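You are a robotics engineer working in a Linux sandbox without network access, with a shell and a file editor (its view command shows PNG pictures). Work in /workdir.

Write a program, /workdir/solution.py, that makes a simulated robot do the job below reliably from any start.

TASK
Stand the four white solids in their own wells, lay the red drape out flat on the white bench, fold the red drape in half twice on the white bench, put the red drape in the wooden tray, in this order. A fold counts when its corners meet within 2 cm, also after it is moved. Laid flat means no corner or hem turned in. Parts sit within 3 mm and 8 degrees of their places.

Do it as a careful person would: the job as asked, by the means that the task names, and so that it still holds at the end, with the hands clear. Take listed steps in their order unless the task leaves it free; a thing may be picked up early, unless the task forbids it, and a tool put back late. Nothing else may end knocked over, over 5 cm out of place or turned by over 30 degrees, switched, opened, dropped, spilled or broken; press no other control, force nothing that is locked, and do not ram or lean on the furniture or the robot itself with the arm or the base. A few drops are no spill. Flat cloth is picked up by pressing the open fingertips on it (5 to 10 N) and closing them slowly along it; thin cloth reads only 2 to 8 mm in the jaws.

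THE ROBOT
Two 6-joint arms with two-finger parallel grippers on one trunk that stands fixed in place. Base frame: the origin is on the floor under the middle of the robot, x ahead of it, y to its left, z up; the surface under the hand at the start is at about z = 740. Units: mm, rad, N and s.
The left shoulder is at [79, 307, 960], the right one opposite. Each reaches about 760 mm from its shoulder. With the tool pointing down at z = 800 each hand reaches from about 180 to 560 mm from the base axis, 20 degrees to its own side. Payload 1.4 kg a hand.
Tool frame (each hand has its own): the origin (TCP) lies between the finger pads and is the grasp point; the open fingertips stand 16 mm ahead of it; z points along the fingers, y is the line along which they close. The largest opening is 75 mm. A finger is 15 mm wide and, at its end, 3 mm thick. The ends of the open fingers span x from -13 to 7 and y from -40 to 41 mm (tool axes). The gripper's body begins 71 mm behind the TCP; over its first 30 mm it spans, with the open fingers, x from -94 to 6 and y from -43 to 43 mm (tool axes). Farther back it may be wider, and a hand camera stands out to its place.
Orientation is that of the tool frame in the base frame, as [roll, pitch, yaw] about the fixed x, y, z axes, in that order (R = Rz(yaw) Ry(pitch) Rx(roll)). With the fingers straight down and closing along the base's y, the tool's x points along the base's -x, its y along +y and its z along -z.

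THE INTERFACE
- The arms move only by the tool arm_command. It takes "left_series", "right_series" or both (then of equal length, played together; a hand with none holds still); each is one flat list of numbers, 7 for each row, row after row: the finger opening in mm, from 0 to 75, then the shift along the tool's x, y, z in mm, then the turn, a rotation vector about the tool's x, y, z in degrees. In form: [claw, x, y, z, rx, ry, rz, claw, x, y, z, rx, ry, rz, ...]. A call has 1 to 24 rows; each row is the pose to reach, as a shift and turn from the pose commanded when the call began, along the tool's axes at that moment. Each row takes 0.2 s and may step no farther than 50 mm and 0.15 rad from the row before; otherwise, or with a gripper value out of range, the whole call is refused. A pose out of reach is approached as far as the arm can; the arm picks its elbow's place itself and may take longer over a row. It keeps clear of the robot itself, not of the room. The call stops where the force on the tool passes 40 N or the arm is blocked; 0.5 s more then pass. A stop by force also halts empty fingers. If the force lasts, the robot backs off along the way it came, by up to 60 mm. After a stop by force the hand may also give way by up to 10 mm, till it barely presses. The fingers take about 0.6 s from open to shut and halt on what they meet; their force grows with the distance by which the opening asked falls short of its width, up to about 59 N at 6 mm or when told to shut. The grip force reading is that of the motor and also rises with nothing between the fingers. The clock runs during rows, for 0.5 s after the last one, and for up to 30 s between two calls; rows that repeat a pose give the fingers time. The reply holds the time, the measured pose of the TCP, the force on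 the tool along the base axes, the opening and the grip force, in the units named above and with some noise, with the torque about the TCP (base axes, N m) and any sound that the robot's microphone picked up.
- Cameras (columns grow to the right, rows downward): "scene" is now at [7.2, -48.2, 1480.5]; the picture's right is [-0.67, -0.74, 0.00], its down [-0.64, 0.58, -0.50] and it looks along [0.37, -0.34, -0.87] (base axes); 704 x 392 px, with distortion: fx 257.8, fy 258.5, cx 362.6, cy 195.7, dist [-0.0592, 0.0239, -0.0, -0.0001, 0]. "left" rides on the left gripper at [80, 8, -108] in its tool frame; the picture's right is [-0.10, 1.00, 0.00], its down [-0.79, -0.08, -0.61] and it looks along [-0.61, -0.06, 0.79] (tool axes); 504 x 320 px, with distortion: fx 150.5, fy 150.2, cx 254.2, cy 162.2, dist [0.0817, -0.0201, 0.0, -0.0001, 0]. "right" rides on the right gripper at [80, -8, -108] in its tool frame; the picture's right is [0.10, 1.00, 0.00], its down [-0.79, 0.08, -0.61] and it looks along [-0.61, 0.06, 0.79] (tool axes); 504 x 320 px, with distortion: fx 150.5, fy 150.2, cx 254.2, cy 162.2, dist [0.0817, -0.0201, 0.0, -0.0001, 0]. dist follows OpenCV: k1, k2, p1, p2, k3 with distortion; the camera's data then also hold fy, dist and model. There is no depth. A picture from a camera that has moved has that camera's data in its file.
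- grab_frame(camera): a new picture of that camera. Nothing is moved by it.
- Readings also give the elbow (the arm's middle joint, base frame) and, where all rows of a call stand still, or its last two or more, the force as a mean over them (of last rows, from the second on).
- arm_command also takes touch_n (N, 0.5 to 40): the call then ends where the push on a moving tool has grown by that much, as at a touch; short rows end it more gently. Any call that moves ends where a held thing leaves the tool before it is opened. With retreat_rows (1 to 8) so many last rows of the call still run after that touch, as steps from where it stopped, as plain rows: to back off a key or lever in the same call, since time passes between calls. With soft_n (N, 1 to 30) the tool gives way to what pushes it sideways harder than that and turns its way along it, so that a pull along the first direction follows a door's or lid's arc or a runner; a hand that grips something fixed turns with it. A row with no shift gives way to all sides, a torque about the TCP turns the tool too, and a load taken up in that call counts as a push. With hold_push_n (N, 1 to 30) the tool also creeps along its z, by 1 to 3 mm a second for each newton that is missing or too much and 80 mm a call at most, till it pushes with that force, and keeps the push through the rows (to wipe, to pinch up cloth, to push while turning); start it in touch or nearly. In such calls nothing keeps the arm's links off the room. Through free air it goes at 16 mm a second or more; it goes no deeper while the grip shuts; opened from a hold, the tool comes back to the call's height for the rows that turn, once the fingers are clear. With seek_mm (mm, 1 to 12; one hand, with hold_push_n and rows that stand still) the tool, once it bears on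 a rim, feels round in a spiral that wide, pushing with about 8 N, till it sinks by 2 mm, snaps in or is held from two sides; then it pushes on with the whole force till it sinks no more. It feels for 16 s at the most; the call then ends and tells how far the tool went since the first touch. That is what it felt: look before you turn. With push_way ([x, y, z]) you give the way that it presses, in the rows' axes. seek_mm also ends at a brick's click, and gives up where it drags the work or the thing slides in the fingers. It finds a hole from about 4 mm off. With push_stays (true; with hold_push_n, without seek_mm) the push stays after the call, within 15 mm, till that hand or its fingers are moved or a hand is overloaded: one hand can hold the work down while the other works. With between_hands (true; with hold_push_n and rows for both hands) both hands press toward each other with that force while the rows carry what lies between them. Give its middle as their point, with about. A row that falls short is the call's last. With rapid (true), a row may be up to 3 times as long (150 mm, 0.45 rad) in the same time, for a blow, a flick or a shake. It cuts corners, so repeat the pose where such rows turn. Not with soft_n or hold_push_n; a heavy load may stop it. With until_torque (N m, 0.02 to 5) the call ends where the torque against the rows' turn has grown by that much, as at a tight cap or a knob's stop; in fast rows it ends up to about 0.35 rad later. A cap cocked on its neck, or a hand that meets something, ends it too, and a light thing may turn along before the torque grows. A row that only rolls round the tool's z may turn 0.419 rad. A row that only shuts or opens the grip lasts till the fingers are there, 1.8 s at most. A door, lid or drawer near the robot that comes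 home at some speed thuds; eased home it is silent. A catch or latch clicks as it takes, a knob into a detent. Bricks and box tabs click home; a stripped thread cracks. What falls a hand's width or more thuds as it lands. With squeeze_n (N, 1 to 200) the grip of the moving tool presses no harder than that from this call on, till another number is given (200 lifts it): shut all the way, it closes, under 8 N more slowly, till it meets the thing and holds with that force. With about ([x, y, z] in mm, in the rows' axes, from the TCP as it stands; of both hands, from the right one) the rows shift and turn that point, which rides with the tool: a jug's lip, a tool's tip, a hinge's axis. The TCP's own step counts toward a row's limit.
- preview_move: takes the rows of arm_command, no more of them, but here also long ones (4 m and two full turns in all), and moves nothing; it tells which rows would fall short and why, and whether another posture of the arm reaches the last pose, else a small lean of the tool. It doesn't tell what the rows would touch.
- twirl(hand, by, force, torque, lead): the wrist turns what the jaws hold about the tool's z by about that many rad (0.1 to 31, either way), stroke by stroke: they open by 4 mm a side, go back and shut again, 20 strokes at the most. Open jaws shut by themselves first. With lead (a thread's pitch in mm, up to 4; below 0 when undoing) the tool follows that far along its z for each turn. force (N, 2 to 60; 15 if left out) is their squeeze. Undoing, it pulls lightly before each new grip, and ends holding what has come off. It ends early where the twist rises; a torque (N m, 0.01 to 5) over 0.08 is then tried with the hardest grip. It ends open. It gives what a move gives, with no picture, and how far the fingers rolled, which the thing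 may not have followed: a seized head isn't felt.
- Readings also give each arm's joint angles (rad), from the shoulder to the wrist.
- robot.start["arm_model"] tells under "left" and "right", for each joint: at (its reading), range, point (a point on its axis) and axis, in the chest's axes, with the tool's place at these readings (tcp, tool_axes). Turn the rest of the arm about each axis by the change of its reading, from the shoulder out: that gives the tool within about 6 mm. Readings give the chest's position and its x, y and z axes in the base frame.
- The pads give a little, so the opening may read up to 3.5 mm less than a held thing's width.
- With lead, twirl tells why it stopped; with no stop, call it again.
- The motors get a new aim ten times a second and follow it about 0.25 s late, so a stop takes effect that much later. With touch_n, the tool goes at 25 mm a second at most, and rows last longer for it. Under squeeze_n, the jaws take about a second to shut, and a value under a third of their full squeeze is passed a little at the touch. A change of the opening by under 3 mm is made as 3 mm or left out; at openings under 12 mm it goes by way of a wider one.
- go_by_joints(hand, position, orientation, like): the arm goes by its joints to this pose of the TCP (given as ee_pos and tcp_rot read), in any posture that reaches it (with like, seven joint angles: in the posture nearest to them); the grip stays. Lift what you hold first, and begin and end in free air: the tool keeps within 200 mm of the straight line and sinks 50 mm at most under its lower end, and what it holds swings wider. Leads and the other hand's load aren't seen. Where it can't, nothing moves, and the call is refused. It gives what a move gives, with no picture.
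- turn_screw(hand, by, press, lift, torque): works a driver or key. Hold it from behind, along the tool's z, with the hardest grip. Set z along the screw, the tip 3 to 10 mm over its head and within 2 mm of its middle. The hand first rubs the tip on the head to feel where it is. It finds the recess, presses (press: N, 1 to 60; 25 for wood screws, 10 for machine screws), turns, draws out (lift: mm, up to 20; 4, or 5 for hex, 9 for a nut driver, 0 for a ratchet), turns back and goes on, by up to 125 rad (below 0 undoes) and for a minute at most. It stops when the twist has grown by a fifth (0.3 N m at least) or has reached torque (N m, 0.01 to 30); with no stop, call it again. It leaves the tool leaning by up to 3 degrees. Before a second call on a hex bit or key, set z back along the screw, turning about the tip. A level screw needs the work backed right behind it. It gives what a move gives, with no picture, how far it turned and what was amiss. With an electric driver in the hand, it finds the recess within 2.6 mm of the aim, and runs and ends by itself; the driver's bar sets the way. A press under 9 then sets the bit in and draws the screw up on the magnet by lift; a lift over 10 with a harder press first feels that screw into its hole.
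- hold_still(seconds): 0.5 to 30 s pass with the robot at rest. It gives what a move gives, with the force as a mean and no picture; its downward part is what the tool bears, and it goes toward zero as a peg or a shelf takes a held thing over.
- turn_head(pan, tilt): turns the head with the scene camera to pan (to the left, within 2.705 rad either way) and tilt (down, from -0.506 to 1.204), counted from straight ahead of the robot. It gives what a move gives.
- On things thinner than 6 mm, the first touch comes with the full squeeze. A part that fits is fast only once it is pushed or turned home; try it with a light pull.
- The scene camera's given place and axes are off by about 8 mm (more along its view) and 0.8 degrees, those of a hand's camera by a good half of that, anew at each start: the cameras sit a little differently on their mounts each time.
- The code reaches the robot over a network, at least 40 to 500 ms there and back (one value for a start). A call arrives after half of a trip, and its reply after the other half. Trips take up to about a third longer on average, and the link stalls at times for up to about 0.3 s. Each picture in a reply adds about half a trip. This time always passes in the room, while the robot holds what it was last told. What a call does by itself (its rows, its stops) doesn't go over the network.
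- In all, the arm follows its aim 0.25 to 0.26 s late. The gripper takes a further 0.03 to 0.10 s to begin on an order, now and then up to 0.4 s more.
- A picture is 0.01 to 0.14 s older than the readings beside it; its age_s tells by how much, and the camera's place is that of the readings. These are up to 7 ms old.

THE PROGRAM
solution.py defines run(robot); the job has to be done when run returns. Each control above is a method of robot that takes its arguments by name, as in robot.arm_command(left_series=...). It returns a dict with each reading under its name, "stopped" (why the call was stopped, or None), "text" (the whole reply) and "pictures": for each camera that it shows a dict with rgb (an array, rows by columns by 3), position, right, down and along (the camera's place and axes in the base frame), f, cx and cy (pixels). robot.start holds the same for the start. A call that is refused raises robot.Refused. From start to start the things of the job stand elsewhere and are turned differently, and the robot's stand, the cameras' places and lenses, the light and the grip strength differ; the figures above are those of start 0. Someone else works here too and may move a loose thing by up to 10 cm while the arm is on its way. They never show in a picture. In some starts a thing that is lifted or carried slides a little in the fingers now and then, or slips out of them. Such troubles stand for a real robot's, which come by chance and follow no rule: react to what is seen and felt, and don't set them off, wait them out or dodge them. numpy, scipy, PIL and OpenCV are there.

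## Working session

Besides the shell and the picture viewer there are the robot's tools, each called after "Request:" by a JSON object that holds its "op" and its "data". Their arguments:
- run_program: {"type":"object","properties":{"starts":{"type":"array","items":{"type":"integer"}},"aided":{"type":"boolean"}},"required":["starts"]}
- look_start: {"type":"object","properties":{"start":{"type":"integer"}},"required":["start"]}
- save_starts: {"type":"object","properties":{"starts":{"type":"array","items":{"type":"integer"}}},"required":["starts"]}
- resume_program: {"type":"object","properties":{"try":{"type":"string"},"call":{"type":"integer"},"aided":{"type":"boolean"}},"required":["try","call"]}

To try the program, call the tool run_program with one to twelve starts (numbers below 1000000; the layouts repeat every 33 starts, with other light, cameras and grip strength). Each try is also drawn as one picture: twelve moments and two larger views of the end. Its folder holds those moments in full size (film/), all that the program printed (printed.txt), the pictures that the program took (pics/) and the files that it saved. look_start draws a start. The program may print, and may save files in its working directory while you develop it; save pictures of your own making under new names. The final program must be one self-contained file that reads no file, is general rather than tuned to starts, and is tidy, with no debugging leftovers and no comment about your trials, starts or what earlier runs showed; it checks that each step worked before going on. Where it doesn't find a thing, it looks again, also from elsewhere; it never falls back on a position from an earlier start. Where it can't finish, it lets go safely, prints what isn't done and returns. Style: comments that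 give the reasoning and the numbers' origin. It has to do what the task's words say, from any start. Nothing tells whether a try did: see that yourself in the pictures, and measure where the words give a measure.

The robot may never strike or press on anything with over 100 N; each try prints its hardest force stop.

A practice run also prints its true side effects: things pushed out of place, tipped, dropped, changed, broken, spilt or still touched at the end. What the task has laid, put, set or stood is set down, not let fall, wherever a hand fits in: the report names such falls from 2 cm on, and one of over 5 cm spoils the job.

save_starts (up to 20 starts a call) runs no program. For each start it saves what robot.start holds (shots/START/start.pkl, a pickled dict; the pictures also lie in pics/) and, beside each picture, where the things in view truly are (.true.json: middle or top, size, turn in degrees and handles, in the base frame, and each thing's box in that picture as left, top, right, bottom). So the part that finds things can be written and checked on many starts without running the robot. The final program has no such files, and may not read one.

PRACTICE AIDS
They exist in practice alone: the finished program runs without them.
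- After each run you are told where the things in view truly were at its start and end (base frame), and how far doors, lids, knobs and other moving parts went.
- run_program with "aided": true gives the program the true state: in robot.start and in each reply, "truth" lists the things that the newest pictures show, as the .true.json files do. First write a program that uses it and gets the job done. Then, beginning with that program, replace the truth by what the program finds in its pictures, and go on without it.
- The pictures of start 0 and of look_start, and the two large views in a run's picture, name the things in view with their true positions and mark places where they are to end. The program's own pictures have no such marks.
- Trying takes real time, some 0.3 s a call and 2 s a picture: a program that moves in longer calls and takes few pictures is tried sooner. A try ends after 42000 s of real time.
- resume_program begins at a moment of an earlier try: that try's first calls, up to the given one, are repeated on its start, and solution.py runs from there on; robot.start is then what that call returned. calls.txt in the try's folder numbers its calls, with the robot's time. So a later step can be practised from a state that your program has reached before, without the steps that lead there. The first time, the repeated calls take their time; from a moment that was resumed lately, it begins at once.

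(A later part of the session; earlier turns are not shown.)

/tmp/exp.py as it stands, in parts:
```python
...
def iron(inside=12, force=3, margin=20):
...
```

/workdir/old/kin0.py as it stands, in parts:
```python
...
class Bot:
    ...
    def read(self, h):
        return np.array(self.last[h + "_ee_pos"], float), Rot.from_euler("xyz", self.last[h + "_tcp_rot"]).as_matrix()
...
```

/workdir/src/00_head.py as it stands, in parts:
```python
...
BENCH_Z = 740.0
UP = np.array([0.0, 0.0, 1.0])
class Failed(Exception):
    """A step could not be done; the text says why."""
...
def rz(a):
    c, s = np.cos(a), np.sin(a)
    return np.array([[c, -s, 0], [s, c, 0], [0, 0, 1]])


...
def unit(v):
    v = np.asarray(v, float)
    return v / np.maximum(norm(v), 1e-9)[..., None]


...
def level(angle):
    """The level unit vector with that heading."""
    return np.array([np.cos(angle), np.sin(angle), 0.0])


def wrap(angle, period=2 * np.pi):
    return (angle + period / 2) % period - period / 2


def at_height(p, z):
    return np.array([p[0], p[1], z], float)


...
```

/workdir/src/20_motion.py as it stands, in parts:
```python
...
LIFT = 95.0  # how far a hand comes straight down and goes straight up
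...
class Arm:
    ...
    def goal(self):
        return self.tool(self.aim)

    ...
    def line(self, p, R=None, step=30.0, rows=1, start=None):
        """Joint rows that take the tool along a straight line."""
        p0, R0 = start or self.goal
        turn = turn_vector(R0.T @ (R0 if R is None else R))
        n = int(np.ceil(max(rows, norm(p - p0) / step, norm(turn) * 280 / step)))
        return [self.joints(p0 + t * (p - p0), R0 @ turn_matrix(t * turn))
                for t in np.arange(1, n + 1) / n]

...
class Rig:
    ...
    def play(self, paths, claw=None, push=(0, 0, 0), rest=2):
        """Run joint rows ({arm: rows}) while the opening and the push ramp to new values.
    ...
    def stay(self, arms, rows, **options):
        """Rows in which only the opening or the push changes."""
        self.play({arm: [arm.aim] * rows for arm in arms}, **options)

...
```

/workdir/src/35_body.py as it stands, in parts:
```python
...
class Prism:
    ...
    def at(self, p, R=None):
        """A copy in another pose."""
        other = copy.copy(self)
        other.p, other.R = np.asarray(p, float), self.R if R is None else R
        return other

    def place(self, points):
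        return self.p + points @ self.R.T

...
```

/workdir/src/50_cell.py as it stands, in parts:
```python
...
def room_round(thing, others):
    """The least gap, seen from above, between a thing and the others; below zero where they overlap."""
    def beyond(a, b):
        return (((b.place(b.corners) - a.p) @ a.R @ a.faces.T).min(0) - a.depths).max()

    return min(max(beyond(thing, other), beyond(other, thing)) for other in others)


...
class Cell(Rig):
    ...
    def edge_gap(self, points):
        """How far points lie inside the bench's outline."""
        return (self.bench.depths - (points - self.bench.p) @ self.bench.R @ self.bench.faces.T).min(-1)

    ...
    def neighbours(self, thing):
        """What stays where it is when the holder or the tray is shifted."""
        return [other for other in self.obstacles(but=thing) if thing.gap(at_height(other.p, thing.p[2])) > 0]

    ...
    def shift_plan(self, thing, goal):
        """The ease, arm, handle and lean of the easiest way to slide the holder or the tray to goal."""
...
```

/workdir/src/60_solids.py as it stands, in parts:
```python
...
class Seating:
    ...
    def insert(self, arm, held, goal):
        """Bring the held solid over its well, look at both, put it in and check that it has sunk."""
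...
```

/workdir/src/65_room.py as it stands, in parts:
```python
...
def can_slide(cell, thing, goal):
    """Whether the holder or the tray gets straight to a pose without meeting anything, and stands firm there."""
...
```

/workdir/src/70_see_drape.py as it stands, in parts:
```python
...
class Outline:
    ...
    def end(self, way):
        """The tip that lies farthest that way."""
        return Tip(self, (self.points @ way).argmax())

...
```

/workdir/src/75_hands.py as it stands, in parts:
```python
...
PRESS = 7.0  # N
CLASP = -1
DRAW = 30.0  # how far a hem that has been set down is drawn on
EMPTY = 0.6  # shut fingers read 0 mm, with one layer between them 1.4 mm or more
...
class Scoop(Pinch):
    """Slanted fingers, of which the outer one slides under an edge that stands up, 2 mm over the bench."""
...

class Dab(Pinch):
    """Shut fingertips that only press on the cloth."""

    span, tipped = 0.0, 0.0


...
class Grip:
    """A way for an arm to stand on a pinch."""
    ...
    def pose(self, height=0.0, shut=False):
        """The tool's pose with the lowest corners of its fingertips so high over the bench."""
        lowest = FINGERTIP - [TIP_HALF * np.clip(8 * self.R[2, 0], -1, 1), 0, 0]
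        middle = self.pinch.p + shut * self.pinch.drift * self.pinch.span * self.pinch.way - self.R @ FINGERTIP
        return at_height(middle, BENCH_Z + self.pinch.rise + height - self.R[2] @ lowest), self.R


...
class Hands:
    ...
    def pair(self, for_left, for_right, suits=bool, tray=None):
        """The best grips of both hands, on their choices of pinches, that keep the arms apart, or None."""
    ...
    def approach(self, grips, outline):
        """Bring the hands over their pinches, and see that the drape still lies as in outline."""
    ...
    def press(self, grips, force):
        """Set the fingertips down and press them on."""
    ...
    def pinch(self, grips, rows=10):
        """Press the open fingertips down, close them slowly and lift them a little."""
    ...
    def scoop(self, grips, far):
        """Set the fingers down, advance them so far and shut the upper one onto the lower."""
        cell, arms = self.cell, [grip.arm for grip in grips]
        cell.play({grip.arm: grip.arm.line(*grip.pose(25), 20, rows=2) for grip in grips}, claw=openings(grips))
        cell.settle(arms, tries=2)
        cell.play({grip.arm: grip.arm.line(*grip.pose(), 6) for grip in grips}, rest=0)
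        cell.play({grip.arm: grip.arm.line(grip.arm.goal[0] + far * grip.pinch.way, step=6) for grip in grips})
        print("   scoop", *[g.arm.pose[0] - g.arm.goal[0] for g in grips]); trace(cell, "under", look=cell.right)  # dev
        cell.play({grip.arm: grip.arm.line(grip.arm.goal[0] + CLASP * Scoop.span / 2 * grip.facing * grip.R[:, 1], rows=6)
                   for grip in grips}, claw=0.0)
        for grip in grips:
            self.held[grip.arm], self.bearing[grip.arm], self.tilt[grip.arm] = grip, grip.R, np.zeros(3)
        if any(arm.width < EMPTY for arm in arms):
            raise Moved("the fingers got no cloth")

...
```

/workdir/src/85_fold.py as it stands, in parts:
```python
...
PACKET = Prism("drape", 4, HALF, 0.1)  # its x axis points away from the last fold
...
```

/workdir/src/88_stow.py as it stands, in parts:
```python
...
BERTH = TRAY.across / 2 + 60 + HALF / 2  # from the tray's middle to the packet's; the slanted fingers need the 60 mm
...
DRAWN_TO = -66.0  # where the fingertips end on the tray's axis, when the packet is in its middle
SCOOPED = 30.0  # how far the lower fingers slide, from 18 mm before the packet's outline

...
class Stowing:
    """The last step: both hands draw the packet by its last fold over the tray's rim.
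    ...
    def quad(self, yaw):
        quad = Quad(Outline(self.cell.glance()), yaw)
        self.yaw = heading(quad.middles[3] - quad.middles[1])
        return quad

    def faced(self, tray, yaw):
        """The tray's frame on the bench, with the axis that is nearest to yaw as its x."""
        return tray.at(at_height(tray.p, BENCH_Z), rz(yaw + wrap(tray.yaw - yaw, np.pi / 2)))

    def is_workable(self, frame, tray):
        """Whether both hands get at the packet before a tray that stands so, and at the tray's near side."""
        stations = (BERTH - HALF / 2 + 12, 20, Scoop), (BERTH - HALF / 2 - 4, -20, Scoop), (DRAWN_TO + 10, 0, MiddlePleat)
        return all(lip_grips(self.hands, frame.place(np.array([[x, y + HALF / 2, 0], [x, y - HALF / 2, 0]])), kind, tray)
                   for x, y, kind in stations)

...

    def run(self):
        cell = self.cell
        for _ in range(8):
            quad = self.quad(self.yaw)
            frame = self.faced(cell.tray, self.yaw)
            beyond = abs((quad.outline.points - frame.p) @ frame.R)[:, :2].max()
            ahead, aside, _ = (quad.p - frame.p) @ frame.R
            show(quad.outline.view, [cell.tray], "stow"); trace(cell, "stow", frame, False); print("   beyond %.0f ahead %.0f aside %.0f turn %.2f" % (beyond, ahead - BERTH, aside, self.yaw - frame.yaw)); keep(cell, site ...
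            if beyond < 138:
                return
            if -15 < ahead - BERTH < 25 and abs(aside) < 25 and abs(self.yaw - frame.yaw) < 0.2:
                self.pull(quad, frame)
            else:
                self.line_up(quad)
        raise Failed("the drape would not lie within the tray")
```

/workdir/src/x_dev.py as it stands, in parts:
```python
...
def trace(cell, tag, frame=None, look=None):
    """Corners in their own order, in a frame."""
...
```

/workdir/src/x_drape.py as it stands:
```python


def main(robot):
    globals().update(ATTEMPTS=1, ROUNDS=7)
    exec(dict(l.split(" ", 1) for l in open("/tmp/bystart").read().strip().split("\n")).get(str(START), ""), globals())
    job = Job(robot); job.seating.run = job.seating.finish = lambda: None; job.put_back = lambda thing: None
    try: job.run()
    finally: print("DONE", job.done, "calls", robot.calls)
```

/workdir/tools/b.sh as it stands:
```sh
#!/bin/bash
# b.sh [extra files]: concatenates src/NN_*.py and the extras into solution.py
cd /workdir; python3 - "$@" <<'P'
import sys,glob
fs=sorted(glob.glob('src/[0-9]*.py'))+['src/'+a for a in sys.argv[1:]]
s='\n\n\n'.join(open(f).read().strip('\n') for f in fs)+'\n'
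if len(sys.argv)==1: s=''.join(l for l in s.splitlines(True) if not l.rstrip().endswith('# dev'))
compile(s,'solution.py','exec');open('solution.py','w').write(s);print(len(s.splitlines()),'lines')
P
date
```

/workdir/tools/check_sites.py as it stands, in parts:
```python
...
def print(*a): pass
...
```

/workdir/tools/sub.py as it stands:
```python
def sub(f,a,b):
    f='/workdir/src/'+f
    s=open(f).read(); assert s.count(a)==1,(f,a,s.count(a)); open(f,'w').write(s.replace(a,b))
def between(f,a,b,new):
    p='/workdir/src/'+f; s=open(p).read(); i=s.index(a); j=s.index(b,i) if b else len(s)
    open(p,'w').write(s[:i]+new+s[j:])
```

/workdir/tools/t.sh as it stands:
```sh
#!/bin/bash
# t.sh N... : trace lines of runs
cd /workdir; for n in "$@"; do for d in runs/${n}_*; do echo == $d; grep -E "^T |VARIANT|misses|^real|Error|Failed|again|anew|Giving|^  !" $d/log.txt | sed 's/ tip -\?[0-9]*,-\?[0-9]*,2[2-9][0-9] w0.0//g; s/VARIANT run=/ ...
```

```bash
cd /workdir; tools/t.sh 119 121 | cut -c1-130
```

```text
== runs/119_start5
"107_start5",call=226,do="f",x="LAY=[([(138,186)],3),([(96,171)],7),([(55,156)],7),([(-58,42)],23),([(-85,20)],5),([(-125,20)],0),
T before x 201,196,-194,-194 y -96,-98,-100,-97 z 1,1,2,1 top 10 
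   misses [7.9 2.9]
   misses [0.4 2.7]
T shut x 181,177,-175,-176 y -97,-97,-95,-93 z 1,2,2,1 top 23 tip 1,84,1 w1.6 tip 0,-72,2 w2.5 
T hang x 156,152,134,133 y -101,-102,-97,-101 z 18,33,20,20 top 216 tip 158,79,198 w1.6 tip 149,-80,204 w2.2 WORST 23
T lay x 140,144,123,125 y -104,-102,-99,-99 z 1,10,1,1 top 198 tip 144,75,181 w1.6 tip 137,-76,182 w2.2 WORST 22
T lay x 132,133,113,118 y -110,-108,-109,-102 z 1,5,1,1 top 192 tip 101,75,170 w1.6 tip 101,-79,180 w2.2 WORST 21
T lay x 122,123,100,114 y -96,-92,-97,-91 z 1,1,1,1 top 175 tip 57,75,158 w1.6 tip 57,-79,156 w2.2 WORST 23
T lay x 107,106,85,98 y -95,-91,-94,-90 z 1,2,1,1 top 61 tip -68,76,47 w1.6 tip -61,-80,40 w2.2 WORST 21
T lay x 97,91,77,90 y -99,-98,-97,-94 z 1,2,1,1 top 38 tip -92,74,26 w1.6 tip -83,-82,21 w2.2 WORST 20
T lay x 48,39,32,44 y -103,-102,-101,-98 z 1,3,1,1 top 43 tip -131,75,29 w1.6 tip -127,-77,20 w2.2 WORST 16
T lay x 12,3,-4,8 y -103,-103,-100,-98 z 1,3,1,1 top 41 tip -170,72,26 w1.6 tip -166,-80,21 w2.2 WORST 16
T folded x 6,-4,-9,1 y -95,-92,-97,-94 z 1,3,1,1 top 25 WORST 14
real 274
== runs/121_start5
"119_start5",call=253,do="l",x="LAY=[([(60,206)],-20),([(48,186),(-20,140)],20),([(-110,40),(-130,20)],45),([(-165,20)],0)]"
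T lay x 70,67,45,45 y -104,-102,-100,-104 z 16,26,19,19 top 215 tip 66,77,195 w1.6 tip 61,-79,203 w2.2 WORST 24
T lay x 46,62,32,37 y -89,-84,-90,-90 z 4,1,1,2 top 160 tip -17,75,143 w1.6 tip -21,-80,137 w2.2 WORST 30
T lay x 24,40,25,30 y -88,-84,-85,-85 z 19,15,1,2 top 41 tip -139,77,26 w1.6 tip -137,-77,20 w2.2 WORST 20
T lay x 15,12,3,8 y -95,-97,-92,-92 z 2,3,1,2 top 41 tip -170,73,26 w1.6 tip -163,-80,22 w2.2 WORST 12
T folded x 13,8,2,6 y -93,-89,-90,-90 z 3,4,1,2 top 22 WORST 11
real 95
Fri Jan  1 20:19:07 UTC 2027
```

```bash
cd /workdir && python3 - <<'E'
import cv2, numpy as np, glob
fs=sorted(glob.glob('runs/129_start5/dbg_*pinned.jpg')+glob.glob('runs/129_start5/dbg_*ironed.jpg'))
out=[]
for f in fs:
    im=cv2.imread(f)[:480,380:1008]
    g=im[...,2].astype(np.float32); hp=np.clip(128+8*(cv2.GaussianBlur(g,(0,0),1.5)-cv2.GaussianBlur(g,(0,0),8)),0,255).astype(np.uint8)
    out.append(np.hstack([im,cv2.cvtColor(hp,cv2.COLOR_GRAY2BGR)]))
cv2.imwrite('v/m.png',np.vstack(out))
E
```

```text
(no output)
```

View /workdir/v/m.png

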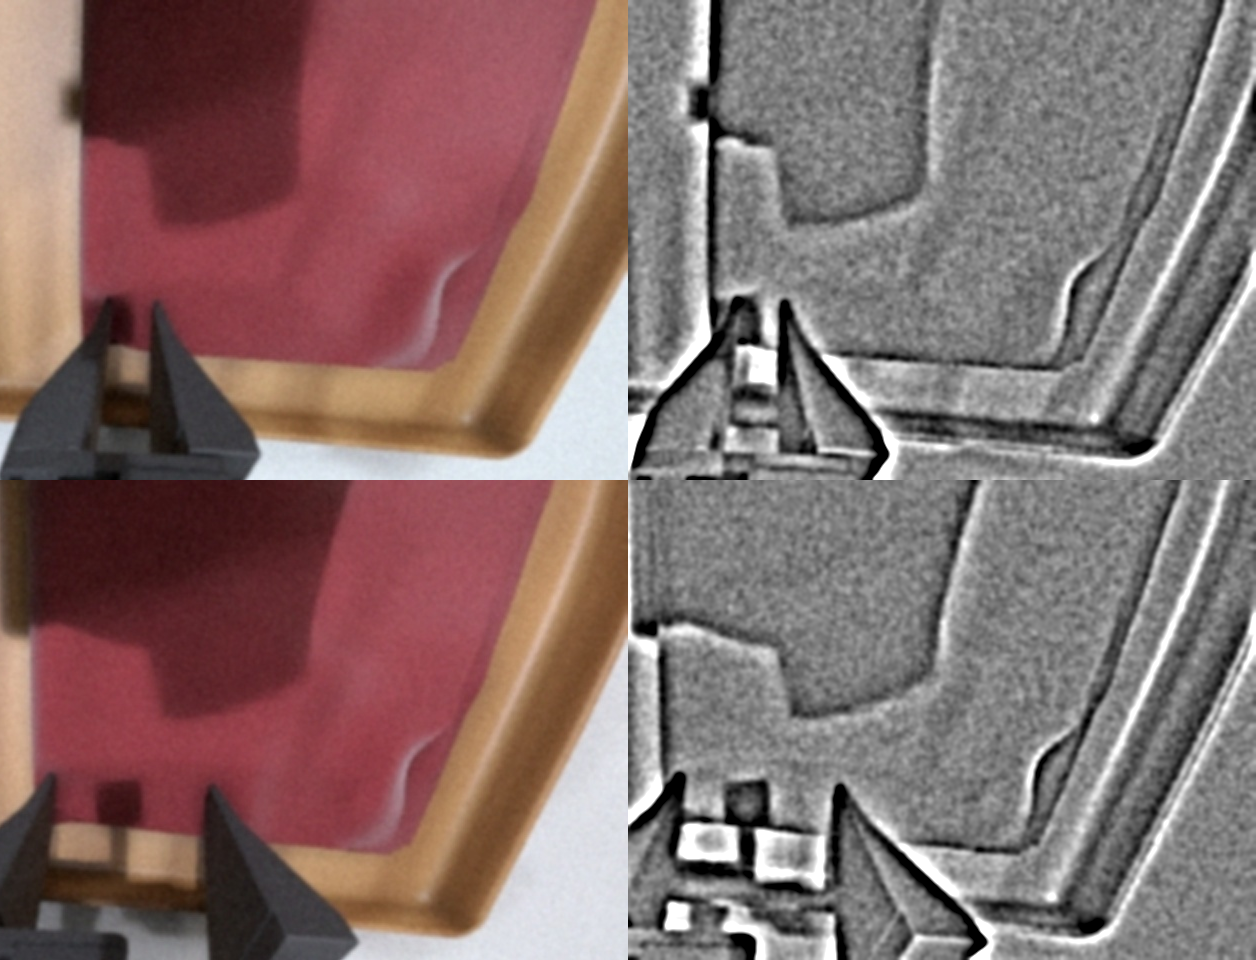

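```bash
cd /workdir
python3 - <<'E'
import sys; sys.path.insert(0,'tools')
from sub import *
sub('75_hands.py','CLASP = -1\n','')
sub('75_hands.py','''        cell.play({grip.arm: grip.arm.line(grip.arm.goal[0] + CLASP * Scoop.span / 2 * grip.facing * grip.R[:, 1], rows=6)
                   for grip in grips}, claw=0.0)
''','''        cell.stay(arms, 6, claw=0.0)
''')
sub('75_hands.py','and shut the upper one onto the lower.','and shut them.')
sub('75_hands.py','''class Dab(Pinch):''','''class Pin(Pleat):
    """Fingertips side by side on the folded drape in the tray."""

    span, rise = 20.0, 7.0


class PartedPin(Pin):
    """The inner one has stayed, and the outer one has stroked away from it."""

    span = 74.0


class Dab(Pinch):''')
sub('88_stow.py','''    def run(self):
''','''    def iron(self, quad):
        """Pin the last fold with one fingertip of each hand, and stroke the top layer's slack out with the other."""
        cell, hands, out = self.cell, self.hands, quad.out[1]
        ends = hands.pair(*([PartedPin(corner + 20 * unit(quad.middles[1] - corner) - 12 * out, out)] for corner in quad.corners[1:3]))
        if ends:
            grips = [Grip(end.arm, Pin(end.pinch.inner, out), end.yaw, end.lean) for end in ends]
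            hands.approach(grips, quad.outline)
            hands.press(grips, IRONING)
            cell.play({end.arm: end.arm.line(end.pose()[0], rows=10) for end in ends}, push=-IRONING * UP, claw=PartedPin.span)
            trace(cell, "ironed", look=cell.right)  # dev
            cell.play({arm: arm.line(arm.goal[0] + LIFT * UP, step=15) for arm in cell.arms}, rest=0)

    def run(self):
''')
sub('88_stow.py','''            if beyond < 138:
                return
''','''            if beyond < 138:
                return self.iron(quad)
''')
sub('88_stow.py','SCOOPED = 30.0  # how far the lower fingers slide, from 18 mm before the packet\'s outline','SCOOPED = 30.0  # how far the lower fingers slide, from 17 mm before the packet\'s outline\nIRONING = 3.5  # N; with half of it, the packet slides along')
E
cat tools/check_sites.py; cat src/65_room.py; sed -n 150,288p src/50_cell.py
```

```text
exec(open('/workdir/tools/cells.py').read())
import builtins
def print(*a): pass
def keep(*a,**k): pass
SITES=pickle.load(open('/workdir/tools/sites.pkl','rb')); ims=[]
class Q:
    def __init__(s,sh): s.p=sh.p; s.corners=sh.place(sh.corners[:4]); sd=np.roll(s.corners,-1,0)-s.corners; s.out=np.cross(unit(sd),UP); s.middles=s.corners+sd/2
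for s in map(int,sys.argv[1:]):
    t=time.time(); c=cell_of(s); h=Hands(c); msg=[s]; extra=[]
    for a in c.arms: a.wall = c.bench.R[:, 0], c.bench.R[:, 0] @ c.bench.p + c.bench.across / 2
    try:
        site=SHEET.at(*SITES[s][:2]); home=c.tray.at(c.tray.p); hh=c.holder.at(c.holder.p)
        for k,g in zip((c.holder,c.tray),SITES[s][2]): c.note_moved(k,k.at(*g))
        f=Folding(h,site); state=[site]; f.quad=lambda yaw: Q(state[-1]); f.halve=lambda yaw,goal,hang: state.append(goal.at(goal.p-18*goal.R[:,0])); f.turn=lambda q,g: state.append(g)
        def gather(quad,margin):
            if not h.pair(*zip(middle_pleats(*quad.middles[::2], (Pleat.margin, margin)))): msg.append('NOGATHER')
        f.gather=gather; f.first(); yaw=f.second()
        extra+=list(zip(state,[(0,0,255),(0,160,0),(160,160,0),(200,0,200)])); msg+=[]
        pk=state[-1]; c.heap=Prism("drape",4,.85*HALF,65.,top=65.).at(at_height(pk.p,772),pk.R)
        tray,b=Stowing(h,yaw).plan(pk); msg+=['room %.0f'%room_round(b,[c.holder])]; g=h.slide_plan(pk.p,b.p,b.yaw-pk.yaw); msg+=['tray',tray.p[:2].round(),round(np.degrees(b.yaw)),g[0].arm.hand]; extra+=[(tray,(0,200,200)),(b,(200,100,0))]
        c.note_moved(c.tray,tray); c.heap=c.heap.at(at_height(tray.p,772)); msg+=['back %.2f'%c.shift_plan(c.tray,home)[0],'%.2f'%c.shift_plan(c.holder,hh)[0]]
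    except Failed as e: msg.append(e)
    ims.append(plan_picture(c,extra))
    builtins.print(*msg,'%.0fs'%(time.time()-t),flush=True)
ims+=[ims[0]*0]*(-len(ims)%3)
cv2.imwrite('/workdir/v/a%s.png'%sys.argv[1],np.vstack([np.hstack(ims[i:i+3]) for i in range(0,len(ims),3)]))
# ---------------------------------------------------------------- making room

DRAPE = 395.0  # the side of the square drape
SHEET = Prism("drape", 4, DRAPE, 0.1)
LAY_REACH = 740.0    # from a shoulder to a corner over which the hand can still hold the drape up
NEAREST_X = 214.0    # nearer than this, the robot's beam keeps an upright hand from the hem
ROOM = 30.0          # wanted round the flat drape, which lands within 20 mm of its aim
FINGER_ROOM = 45.0   # wanted beside an edge that is to be pinched


def pinched(margin, ample):
    """A cost that is zero for an ample margin, 1 for none and infinite for less."""
    return np.inf if margin < 0 else max(0.0, 1 - margin / ample) ** 2


def site_cost(cell, site):
    """How bad a place is for the flat drape; its x axis is the way in which the drape is drawn out."""
    corners = site.place(site.corners[:4])
    reaches = norm((corners - np.repeat([cell.left.shoulder, cell.right.shoulder], 2, 0))[:, :2])
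    cost = 2 * pinched(LAY_REACH - reaches.max(), 110) + pinched(corners[:, 0].min() - NEAREST_X, 25)
    if cost == np.inf:
        return cost
    beside_holder = room_round(site, [cell.holder]) - ROOM / 2
    # The tray is easy to shift; the filled holder is left alone if at all possible.
    return (cost + pinched(cell.edge_gap(corners).min() - 8, ROOM) + pinched(cell.wall_gap(corners, 0) - 40, ROOM)
            + pinched(room_round(site, [cell.board]) - 8, ROOM) + 1.5 * site.yaw ** 2
            + min(pinched(beside_holder, 40), 1.5 + abs(beside_holder) / 25)
            + max(0.0, FINGER_ROOM - room_round(site, [cell.tray])) / 300)


def can_slide(cell, thing, goal):
    """Whether the holder or the tray gets straight to a pose without meeting anything, and stands firm there."""
    others, corners, turn = cell.neighbours(thing), goal.place(goal.corners), wrap(goal.yaw - thing.yaw)
    least = min(8.0, room_round(thing, others) - 1)
    return cell.edge_gap(corners).min() > -thing.across / 9 and cell.wall_gap(corners, 0) > 20 and all(
        room_round(thing.at(thing.p + t * (goal.p - thing.p), rz(t * turn) @ thing.R), others) > least
        for t in (1, 0.75, 0.5, 0.25))


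def free_places(cell, thing, within):
    """The poses on the bench to which the holder or the tray can slide, the nearest first."""
    steps = np.arange(-15, 16) * within / 15
    turns = (0.0, wrap(cell.bench.yaw - thing.yaw, np.pi / 2))[:1 + (thing is cell.tray)]
    for x, y, turn in sorted(itertools.product(steps, steps, turns), key=lambda m: np.hypot(*m[:2]) + 150 * abs(m[2])):
        goal = thing.at(thing.p + [x, y, 0], rz(turn) @ thing.R)
        if can_slide(cell, thing, goal):
            yield goal


def nearest_place(cell, thing, within, suits):
    """The nearest free place that suits and to which a hand can bring the thing, or None."""
    if suits(thing):
        return thing
    tried = []
    for goal in free_places(cell, thing, within):
        if all(norm(goal.p - p) > within / 8 for p in tried) and suits(goal):
            if cell.shift_plan(thing, goal)[0] > 0:
                return goal
            tried.append(goal.p)
            if len(tried) == 6:
                break
    return None


def plan_site(cell):
    """Where to lay the drape out, and where the holder and the tray must stand for that."""
    sites = [SHEET.at([x, y, BENCH_Z], rz(np.radians(yaw)))
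             for x, y, yaw in itertools.product(range(390, 521, 10), range(-450, 451, 10), range(-30, 31, 5))]
    tried = []
    for cost, site in sorted(((site_cost(cell, site), site) for site in sites), key=first):
        if cost == np.inf:
            break
        if all(norm(site.p - p) > 15 for p in tried):
            tried.append(site.p)
            goals = {thing: nearest_place(cell, thing, within, lambda goal: room_round(goal, [site]) > least(goal))
                     for thing, within, least in ((cell.holder, 180, lambda goal: ROOM / (1 + (goal is cell.holder))),
                                                  (cell.tray, 260, lambda goal: FINGER_ROOM))}
            if all(goals.values()):
                print("site", site.p[:2], round(np.degrees(site.yaw)), "%.2f" % cost, len(tried), [(goal.p - thing.p)[:2] for thing, goal in goals.items()])  # dev
                return site, goals
    raise Failed("there is no room to lay the drape out")


def clear_site(cell, site):
    """The site if it is still free, else a new one, with the holder and the tray shifted off it."""
    if site and room_round(site, [cell.holder, cell.tray]) > 5:
        return site
    site, goals = plan_site(cell)
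    for thing, goal in goals.items():
        cell.shift(thing, goal)
    return site
        return views

    def overview(self):
        """Scene views, with the head turned if need be, till holder, tray and board are found."""
        pan, tilt = self.robot.start["head pan, tilt"]
        views, things = [], [None] * 3
        for turn in (0.0, 0.45, -0.45):
            if turn:
                self.note(self.robot.turn_head(pan=pan + turn, tilt=tilt))
            views.append(self.look())
            things = [old or new for old, new in zip(things, find_furnishing(views[-1]))]
            if all(things):
                self.holder, self.tray, self.board = things
                return views
        raise Failed("the holder, the tray and the parts board are not all to be seen")

    def survey(self):
        """Find the furnishing and calibrate the cameras and arms on it."""
        self.park(self.arms)
        views = self.overview()
        self.holder = with_wells_turned_right(self.holder, views)
        # The board and the tray stand toward the bench's two ends, along its front.
        back = heading(self.board.p - self.tray.p) - np.pi / 2
        self.bench = find_bench(views, (self.board.p + self.tray.p) / 2 + 190 * level(back),
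                                back + np.radians(np.arange(-22, 22)))
        for arm in self.arms:
            arm.wall = self.bench.R[:, 0], self.bench.R[:, 0] @ self.bench.p + self.bench.across / 2
        for arm in (self.right, self.left):
            targets = sorted([(self.holder.p, 230), (self.tray.p, 340)],
                             key=lambda target: norm(target[0] - arm.shoulder))
            for target, count in zip(targets, (5, 4)):
                views += self.inspect(arm, *target, count)
        calibrate(views, [self.holder, self.tray])
        self.bench = find_bench(views, self.bench.p, self.bench.yaw + np.radians([-1, 0, 1]))
        self.first_glance = self.glance()

    def refind(self, thing, view, hiding=()):
        """Take the holder's or the tray's pose from a view, if that shows it."""
        seated = [self.solids[name] for name in self.seated]
        found = refind_wood(thing, view, seated + list(hiding))
        if found:
            self.note_moved(thing, found)
        return bool(found)

    def note_moved(self, thing, to):
        for name in self.seated if thing is self.holder else ():
            self.solids[name] = self.solids[name].within(thing.p, thing.R).carried_by(to.p, to.R)
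        thing.p, thing.R = to.p, to.R

    def glance(self):
        """A view from the head with the arms out of the way; notes what has been moved."""
        self.park(self.arms)
        view = self.look()
        for arm in self.arms:
            view.mask_arm(arm)
        self.heap = find_heap(view)
        for thing in (self.holder, self.tray):
            found = refind_wood(thing, view, [self.solids[name] for name in self.seated])
            if found and norm(found.p - thing.p) > 12:
                self.note_moved(thing, found)
        return view

    def neighbours(self, thing):
        """What stays where it is when the holder or the tray is shifted."""
        return [other for other in self.obstacles(but=thing) if thing.gap(at_height(other.p, thing.p[2])) > 0]

    def handles(self, thing):
        """Where the holder or the tray can be gripped, in its own axes: fingertip place, yaw, width."""
        sides = np.arange(4) * np.pi / 2
        if thing is self.tray:
            walls = [(rz(side) @ [along, 137, -2], side, 5.0) for side in sides for along in range(-105, 106, 35)]
        else:
            # The wall between an empty well and the outside, or a seated solid that can't turn in its well.
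            walls = [(centre + rz(side) @ [0, 29, -10], side, 16.0)
                     for name, (centre, _) in WELLS.items() if name not in self.seated
                     for side in sides if centre @ rz(side)[:, 1] > 0]
            walls += [(WELLS[shape.name][0] + 10 * UP, yaw, shape.across)
                      for shape in (CUBE, HEXAGON) if shape.name in self.seated
                      for yaw in np.arange(shape.sides // 2) * 2 * np.pi / shape.sides]
        return [Handle(point, yaw + flip, width) for point, yaw, width in walls for flip in (0, np.pi)]

    def shift_plan(self, thing, goal):
        """The ease, arm, handle and lean of the easiest way to slide the holder or the tray to goal."""
        best, fixed = (-np.inf,), self.neighbours(thing)
        for arm, handle in itertools.product(self.arms, self.handles(thing)):
            balls = hand_balls(handle.opening)
            balls = balls[balls[:, 2] < 0]  # the fingertips go into the thing
            near = [other for other in self.obstacles() if other is thing or other.gap(thing.place(handle.point)) > 0]
            lever = norm(np.cross(thing.R @ handle.point, unit(goal.p - thing.p)))
            for lean in LEANS:
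                ease = np.inf
                for body, obstacles in ((thing, near), (goal, fixed), (goal.at((thing.p + goal.p) / 2), fixed)):
                    if ease > best[0]:
                        ease = min(ease, self.ease(arm, *handle.pose(body, lean), balls, obstacles) - lever / 600)
                best = max(best, (ease, arm, handle, lean), key=first)
        return best

    def shift(self, thing, goal):
        """Slide the holder or the tray along the bench to goal."""
        self.homes.setdefault(thing.name, thing.at(thing.p))
        for _ in range(5):
            if norm(thing.p - goal.p) < 12 and abs(wrap(thing.yaw - goal.yaw)) < 0.15:
                return
            ease, arm, handle, lean = self.shift_plan(thing, goal)
            print("shift", thing.name, (goal.p - thing.p)[:2], round(np.degrees(wrap(goal.yaw - thing.yaw))), "%.2f" % ease, arm.hand, handle.point, handle.width, round(np.degrees(lean)), "call", SPY[0].calls)  # dev
            if ease < -0.1:
                break
            try:
                self.slide(thing, goal, arm, handle, lean)
            except Stopped as trouble:
                print(f"Shifting the {thing.name} was stopped: {trouble}")
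                self.let_go([arm], handle.opening)
                self.glance()
        raise Failed(f"the {thing.name} could not be shifted")

    def slide(self, thing, goal, arm, handle, lean):
        """One try at shifting; it ends early if the thing is not where it was."""
        self.park([other for other in self.arms if other is not arm])
        self.travel(arm, *handle.pose(thing.raised(LIFT), lean), claw=handle.opening, rest=3)
        before = thing.p
        if not self.refind(thing, self.look(arm)) or norm(thing.p - before) > 20:
            self.refind(thing, self.glance())
            if norm(thing.p - before) > 12:
                return
            self.travel(arm, *handle.pose(thing.raised(LIFT), lean), rest=0)
        self.move(arm, *handle.pose(thing.raised(28), lean), step=15)
        self.settle([arm])
        self.move(arm, *handle.pose(thing, lean), step=6, rest=1)
        self.stay([arm], 4, claw=0.0)
        print("   width", arm.width)  # dev
        if abs(arm.width - handle.width) < 3 + 0.3 * handle.width:
            held = thing.within(*arm.pose)
            self.move(arm, *handle.pose(goal.raised(1), lean), step=8)
            self.settle([arm], within=6)
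            if arm.width > handle.width / 4:
                self.note_moved(thing, goal.at(at_height(held.carried_by(*arm.pose).p, thing.p[2])))
        self.let_go([arm], handle.opening - 8)
        if not self.refind(thing, self.look(arm)):
            self.refind(thing, self.glance())
```

```bash
cd /workdir && tools/b.sh x_dev.py x_drape.py && python3 tools/check_sites.py 4 24 30 0 7 12 16 20 5
```

```text
3124 lines
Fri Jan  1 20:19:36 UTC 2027
4 there is no room to draw the drape into the tray 2s
24 there is no room to draw the drape into the tray 3s
30 there is no room to draw the drape into the tray 1s
0 room 63 tray [ 330. -225.] -15 right back 0.86 0.52 4s
7 room 27 tray [ 345. -375.] 20 right back 0.80 -0.25 8s
12 room 36 tray [ 360. -375.] 25 right back 0.87 0.13 6s
16 room 86 tray [ 330. -175.] -15 right back 0.57 0.58 8s
20 room 57 tray [ 330. -350.] 10 right back 0.78 0.77 7s
5 room 282 tray [330. -50.] -5 right back 0.97 0.99 6s
```

View /workdir/v/a4.png

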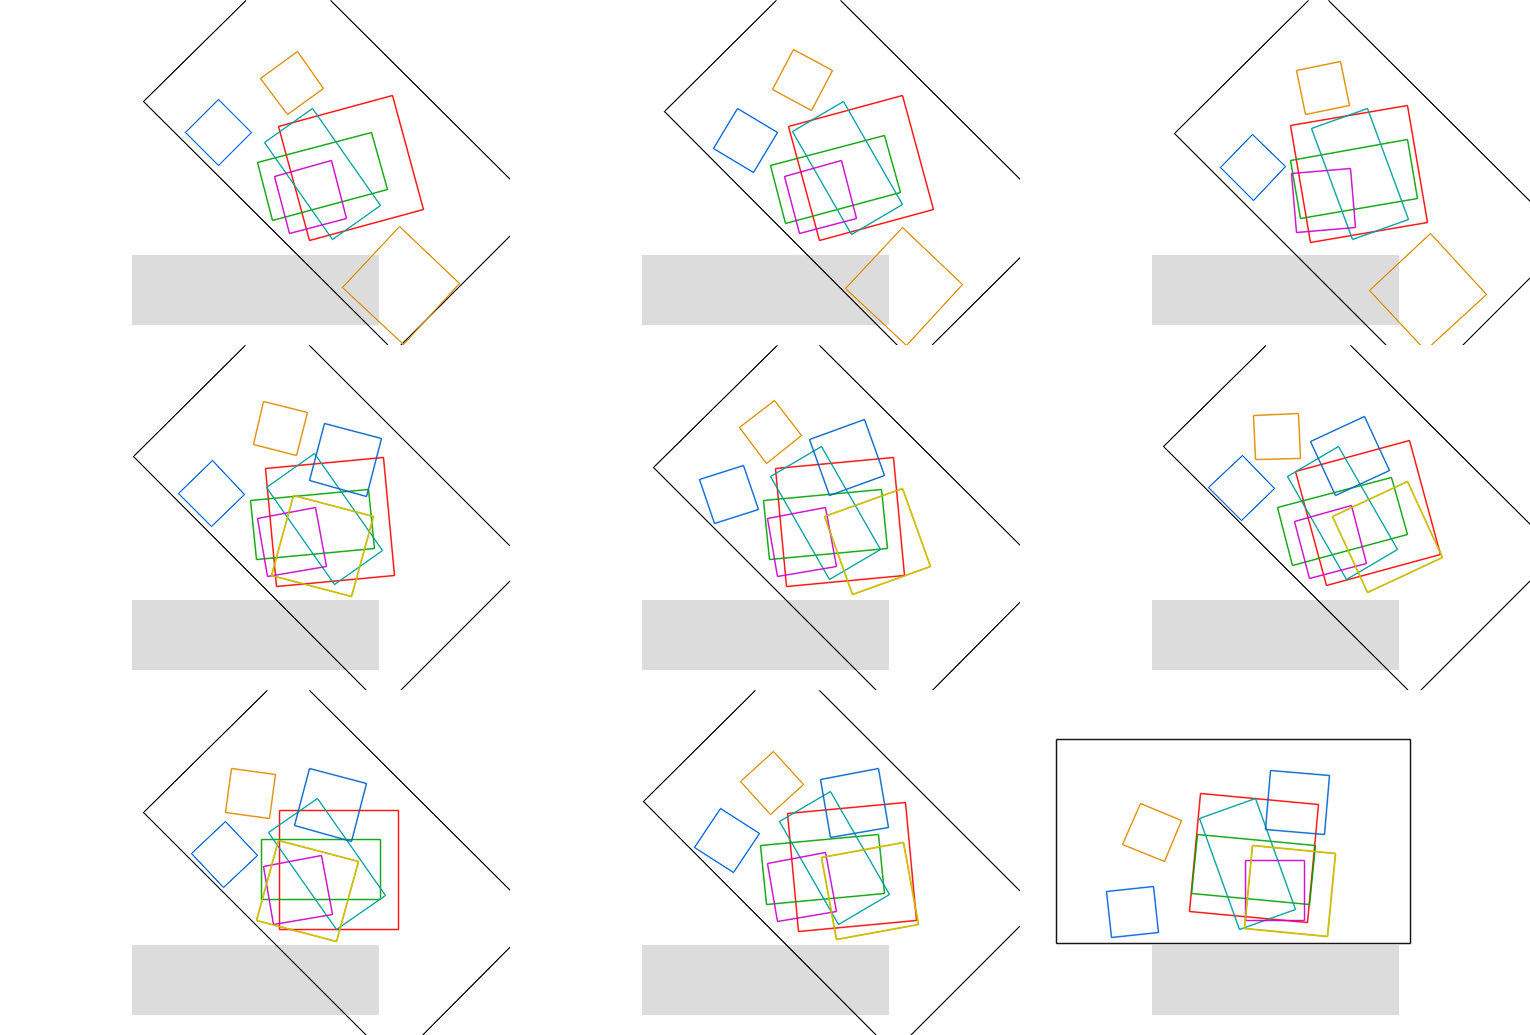

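```bash
cd /workdir && cat > /tmp/dbg.py <<'E'
src=open('/workdir/tools/check_sites.py').read()
pre,post=src.split("for s in map(int,sys.argv[1:]):")
exec(pre)
import collections
def plan(self,start):
    cell=self.cell; n=collections.Counter(); builtins.print(cell.tray.p,np.degrees(cell.tray.yaw),cell.holder.p,start.p)
    for x, y, yaw in itertools.product(range(330, 391, 15), range(-450, 101, 25), np.radians(range(-15, 36, 5))):
        turn = wrap(yaw - cell.tray.yaw, np.pi / 2)
        tray = cell.tray.at([x, y, cell.tray.p[2]], rz(turn) @ cell.tray.R)
        packet = PACKET.at(at_height(tray.p + BERTH * level(yaw), BENCH_Z), rz(yaw))
        way = [packet.at(packet.p + t * (start.p - packet.p), rz(packet.yaw + t * (start.yaw - packet.yaw))) for t in (0.0, 0.25, 0.5, 0.75)]
        cell.heap = cell.heap.at(at_height(packet.p, cell.heap.p[2]), packet.R)
        if not all(room_round(place, [cell.tray, cell.board, cell.holder]) > 10 for place in way): n['room']+=1
        elif not cell.edge_gap(packet.place(packet.corners)).min() > 10: n['edge']+=1
        elif not can_slide(cell, cell.tray, tray): n['slide']+=1; last=(x,y,np.degrees(yaw),[(o.name,round(room_round(tray,[o]))) for o in cell.neighbours(cell.tray)],cell.edge_gap(tray.place(tray.corners)).min())
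        elif not self.is_workable(self.faced(tray, packet.yaw), tray): n['work']+=1; builtins.print('work',x,y,round(np.degrees(yaw)),end='; ')
        else: n['ok']+=1; builtins.print('OK',x,y,round(np.degrees(yaw)),'%.2f'%cell.shift_plan(cell.tray, tray)[0],end='; ')
    builtins.print(n,last); raise Failed('x')
Stowing.plan=plan
exec("for s in map(int,sys.argv[1:]):"+post)
E
python3 /tmp/dbg.py 4 30 | cut -c1-1500; sed -n 1,75p src/50_cell.py
```

```text
[  49. -487.  756.] -133.0 [ 723. -124.  754.] [ 342.61 -184.66  740.  ]
work 330 -450 10; work 330 -450 15; work 330 -450 20; work 330 -450 25; work 330 -450 30; work 330 -450 35; work 330 -425 5; work 330 -425 10; work 330 -425 15; work 330 -425 20; work 330 -425 25; work 330 -425 30; work 330 -425 35; work 330 -400 0; work 330 -400 5; work 330 -375 -5; work 330 -375 0; work 330 -375 5; work 330 -350 -15; work 330 -350 -10; work 330 -350 -5; work 330 -350 0; work 330 -325 -15; work 330 -325 -10; work 330 -325 -5; work 330 -300 -15; work 330 -300 -10; work 330 -275 -15; work 330 -275 -10; work 330 -250 -15; work 345 -450 10; work 345 -450 15; work 345 -450 20; work 345 -450 25; work 345 -450 30; work 345 -450 35; work 345 -425 5; work 345 -425 10; work 345 -425 35; work 345 -400 5; work 345 -375 0; work 345 -375 5; work 345 -350 -10; work 345 -350 -5; work 345 -350 0; work 345 -325 -15; work 345 -325 -10; work 345 -325 -5; work 345 -300 -15; work 345 -300 -10; work 345 -275 -15; work 345 -275 -10; work 345 -250 -15; work 360 -450 15; work 360 -450 35; work 360 -425 10; work 360 -400 5; work 360 -400 10; work 360 -375 0; work 360 -375 5; work 360 -350 -5; work 360 -350 0; work 360 -325 -10; work 360 -325 -5; work 360 -300 -15; work 360 -300 -10; work 360 -275 -15; work 375 -450 15; work 375 -425 10; work 375 -400 10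; work 375 -300 -15; 
# ------------------------------------------------------------------- survey

LEANS = sorted(np.radians(np.arange(-55, 56, 5)), key=abs)
EASY = 0.25  # the least ease at which a grip is tried


def find_bench(views, middle, yaws):
    """The bench's top, searched for round a guess of its middle."""
    cells = np.mgrid[-90:91:5, -210:211:5, 0:1].reshape(3, -1).T
    best = -np.inf, None
    for yaw in yaws:
        bench, shifts = BENCH.at(at_height(middle, BENCH.p[2]), rz(yaw)), cells @ rz(yaw).T
        scores = solid_score(bench, views, shifts=shifts, blur=1.2)
        if scores.max() > best[0]:
            best = scores.max(), bench.at(bench.p + shifts[scores.argmax()])
    return fit_solid(best[1], views, spread=(15, 15, 0, 0, 0, 0.05), reaches=(2, 2))


def find_furnishing(view):
    """The holder, the tray and the board in a scene view; None for what it doesn't show."""
    wood, bare = (from_above(view, m, HOLDER.p[2]) for m in (view.wood, view.white & (view.grey > 0.45)))
    holder, holder_seen = find_square(HOLDER, wood - bare, bare - 2 * wood)
    wood[holder.gap(MAP + holder.p * UP) < 30] = 0
    tray, tray_seen = find_square(TRAY, wood - bare / 2, -wood)
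    blue = from_above(view, view.blue, BOARD.p[2])
    board, board_seen = find_square(BOARD, blue, -blue)
    # The robot may hide most of the tray, and the solids half of the board.
    return (holder if holder_seen > 0.5 else None, tray if tray_seen > 0.04 else None,
            board if board_seen > 0.15 else None)


def find_heap(view):
    """A box round the drape, as an obstacle; None if the view doesn't show it."""
    red = np.uint8(from_above(view, view.red, BENCH_Z + 15) > 0.5)
    count, labels, stats, _ = cv2.connectedComponentsWithStats(cv2.morphologyEx(red, cv2.MORPH_OPEN, disc(3)))
    if count < 2:
        return None
    cells = MAP[labels == 1 + stats[1:, cv2.CC_STAT_AREA].argmax()]
    middle, (across, length), angle = cv2.minAreaRect(cells[:, :2].copy())
    # Its skirts are low, so the box is a little smaller than its outline.
    box = Prism("drape", 4, 0.85 * across, 65.0, top=65.0, length=0.85 * length)
    return box.at(at_height(middle, box.rest_z), rz(np.radians(angle)))


def room_round(thing, others):
    """The least gap, seen from above, between a thing and the others; below zero where they overlap."""
    def beyond(a, b):
        return (((b.place(b.corners) - a.p) @ a.R @ a.faces.T).min(0) - a.depths).max()

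    return min(max(beyond(thing, other), beyond(other, thing)) for other in others)


def spread_out(arm, poses, count):
    """So many of the poses, as unlike in their joint angles as can be, in a short order."""
    joints = np.array([arm.joints(*pose) for pose in poses]).reshape(-1, 6)
    weighted = joints * [1.5, 1, 1, 1, 1, 0.7]
    chosen = [0][:len(poses)]
    while len(chosen) < min(count, len(poses)):
        chosen.append(norm(weighted[:, None] - weighted[chosen]).min(1).argmax())
    return [poses[i] for i in sorted(chosen, key=lambda i: joints[i, 5], reverse=arm.aim[5] > 0)]


class Handle:
    """A grip on the holder or the tray: the fingertips' place and the hand's yaw in the thing's axes."""

    def __init__(self, point, yaw, width):
        self.point, self.yaw, self.width, self.opening = point, yaw, width, width + 24

    def pose(self, thing, lean):
        R = tool_turn(thing.yaw + self.yaw, lean)
        return thing.place(self.point) - TIP * R[2, 2] * UP, R


class Cell(Rig):
    """The robot with its cameras, and what it knows of the bench."""Traceback (most recent call last):
  File "/tmp/dbg.py", line 20, in <module>
    exec("for s in map(int,sys.argv[1:]):"+post)
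    ~~~~^^^^^^^^^^^^^^^^^^^^^^^^^^^^^^^^^^^^^^^^
  File "<string>", line 13, in <module>
  File "/tmp/dbg.py", line 18, in plan
    builtins.print(n,last); raise Failed('x')
                     ^^^^
UnboundLocalError: cannot access local variable 'last' where it is not associated with a value
```

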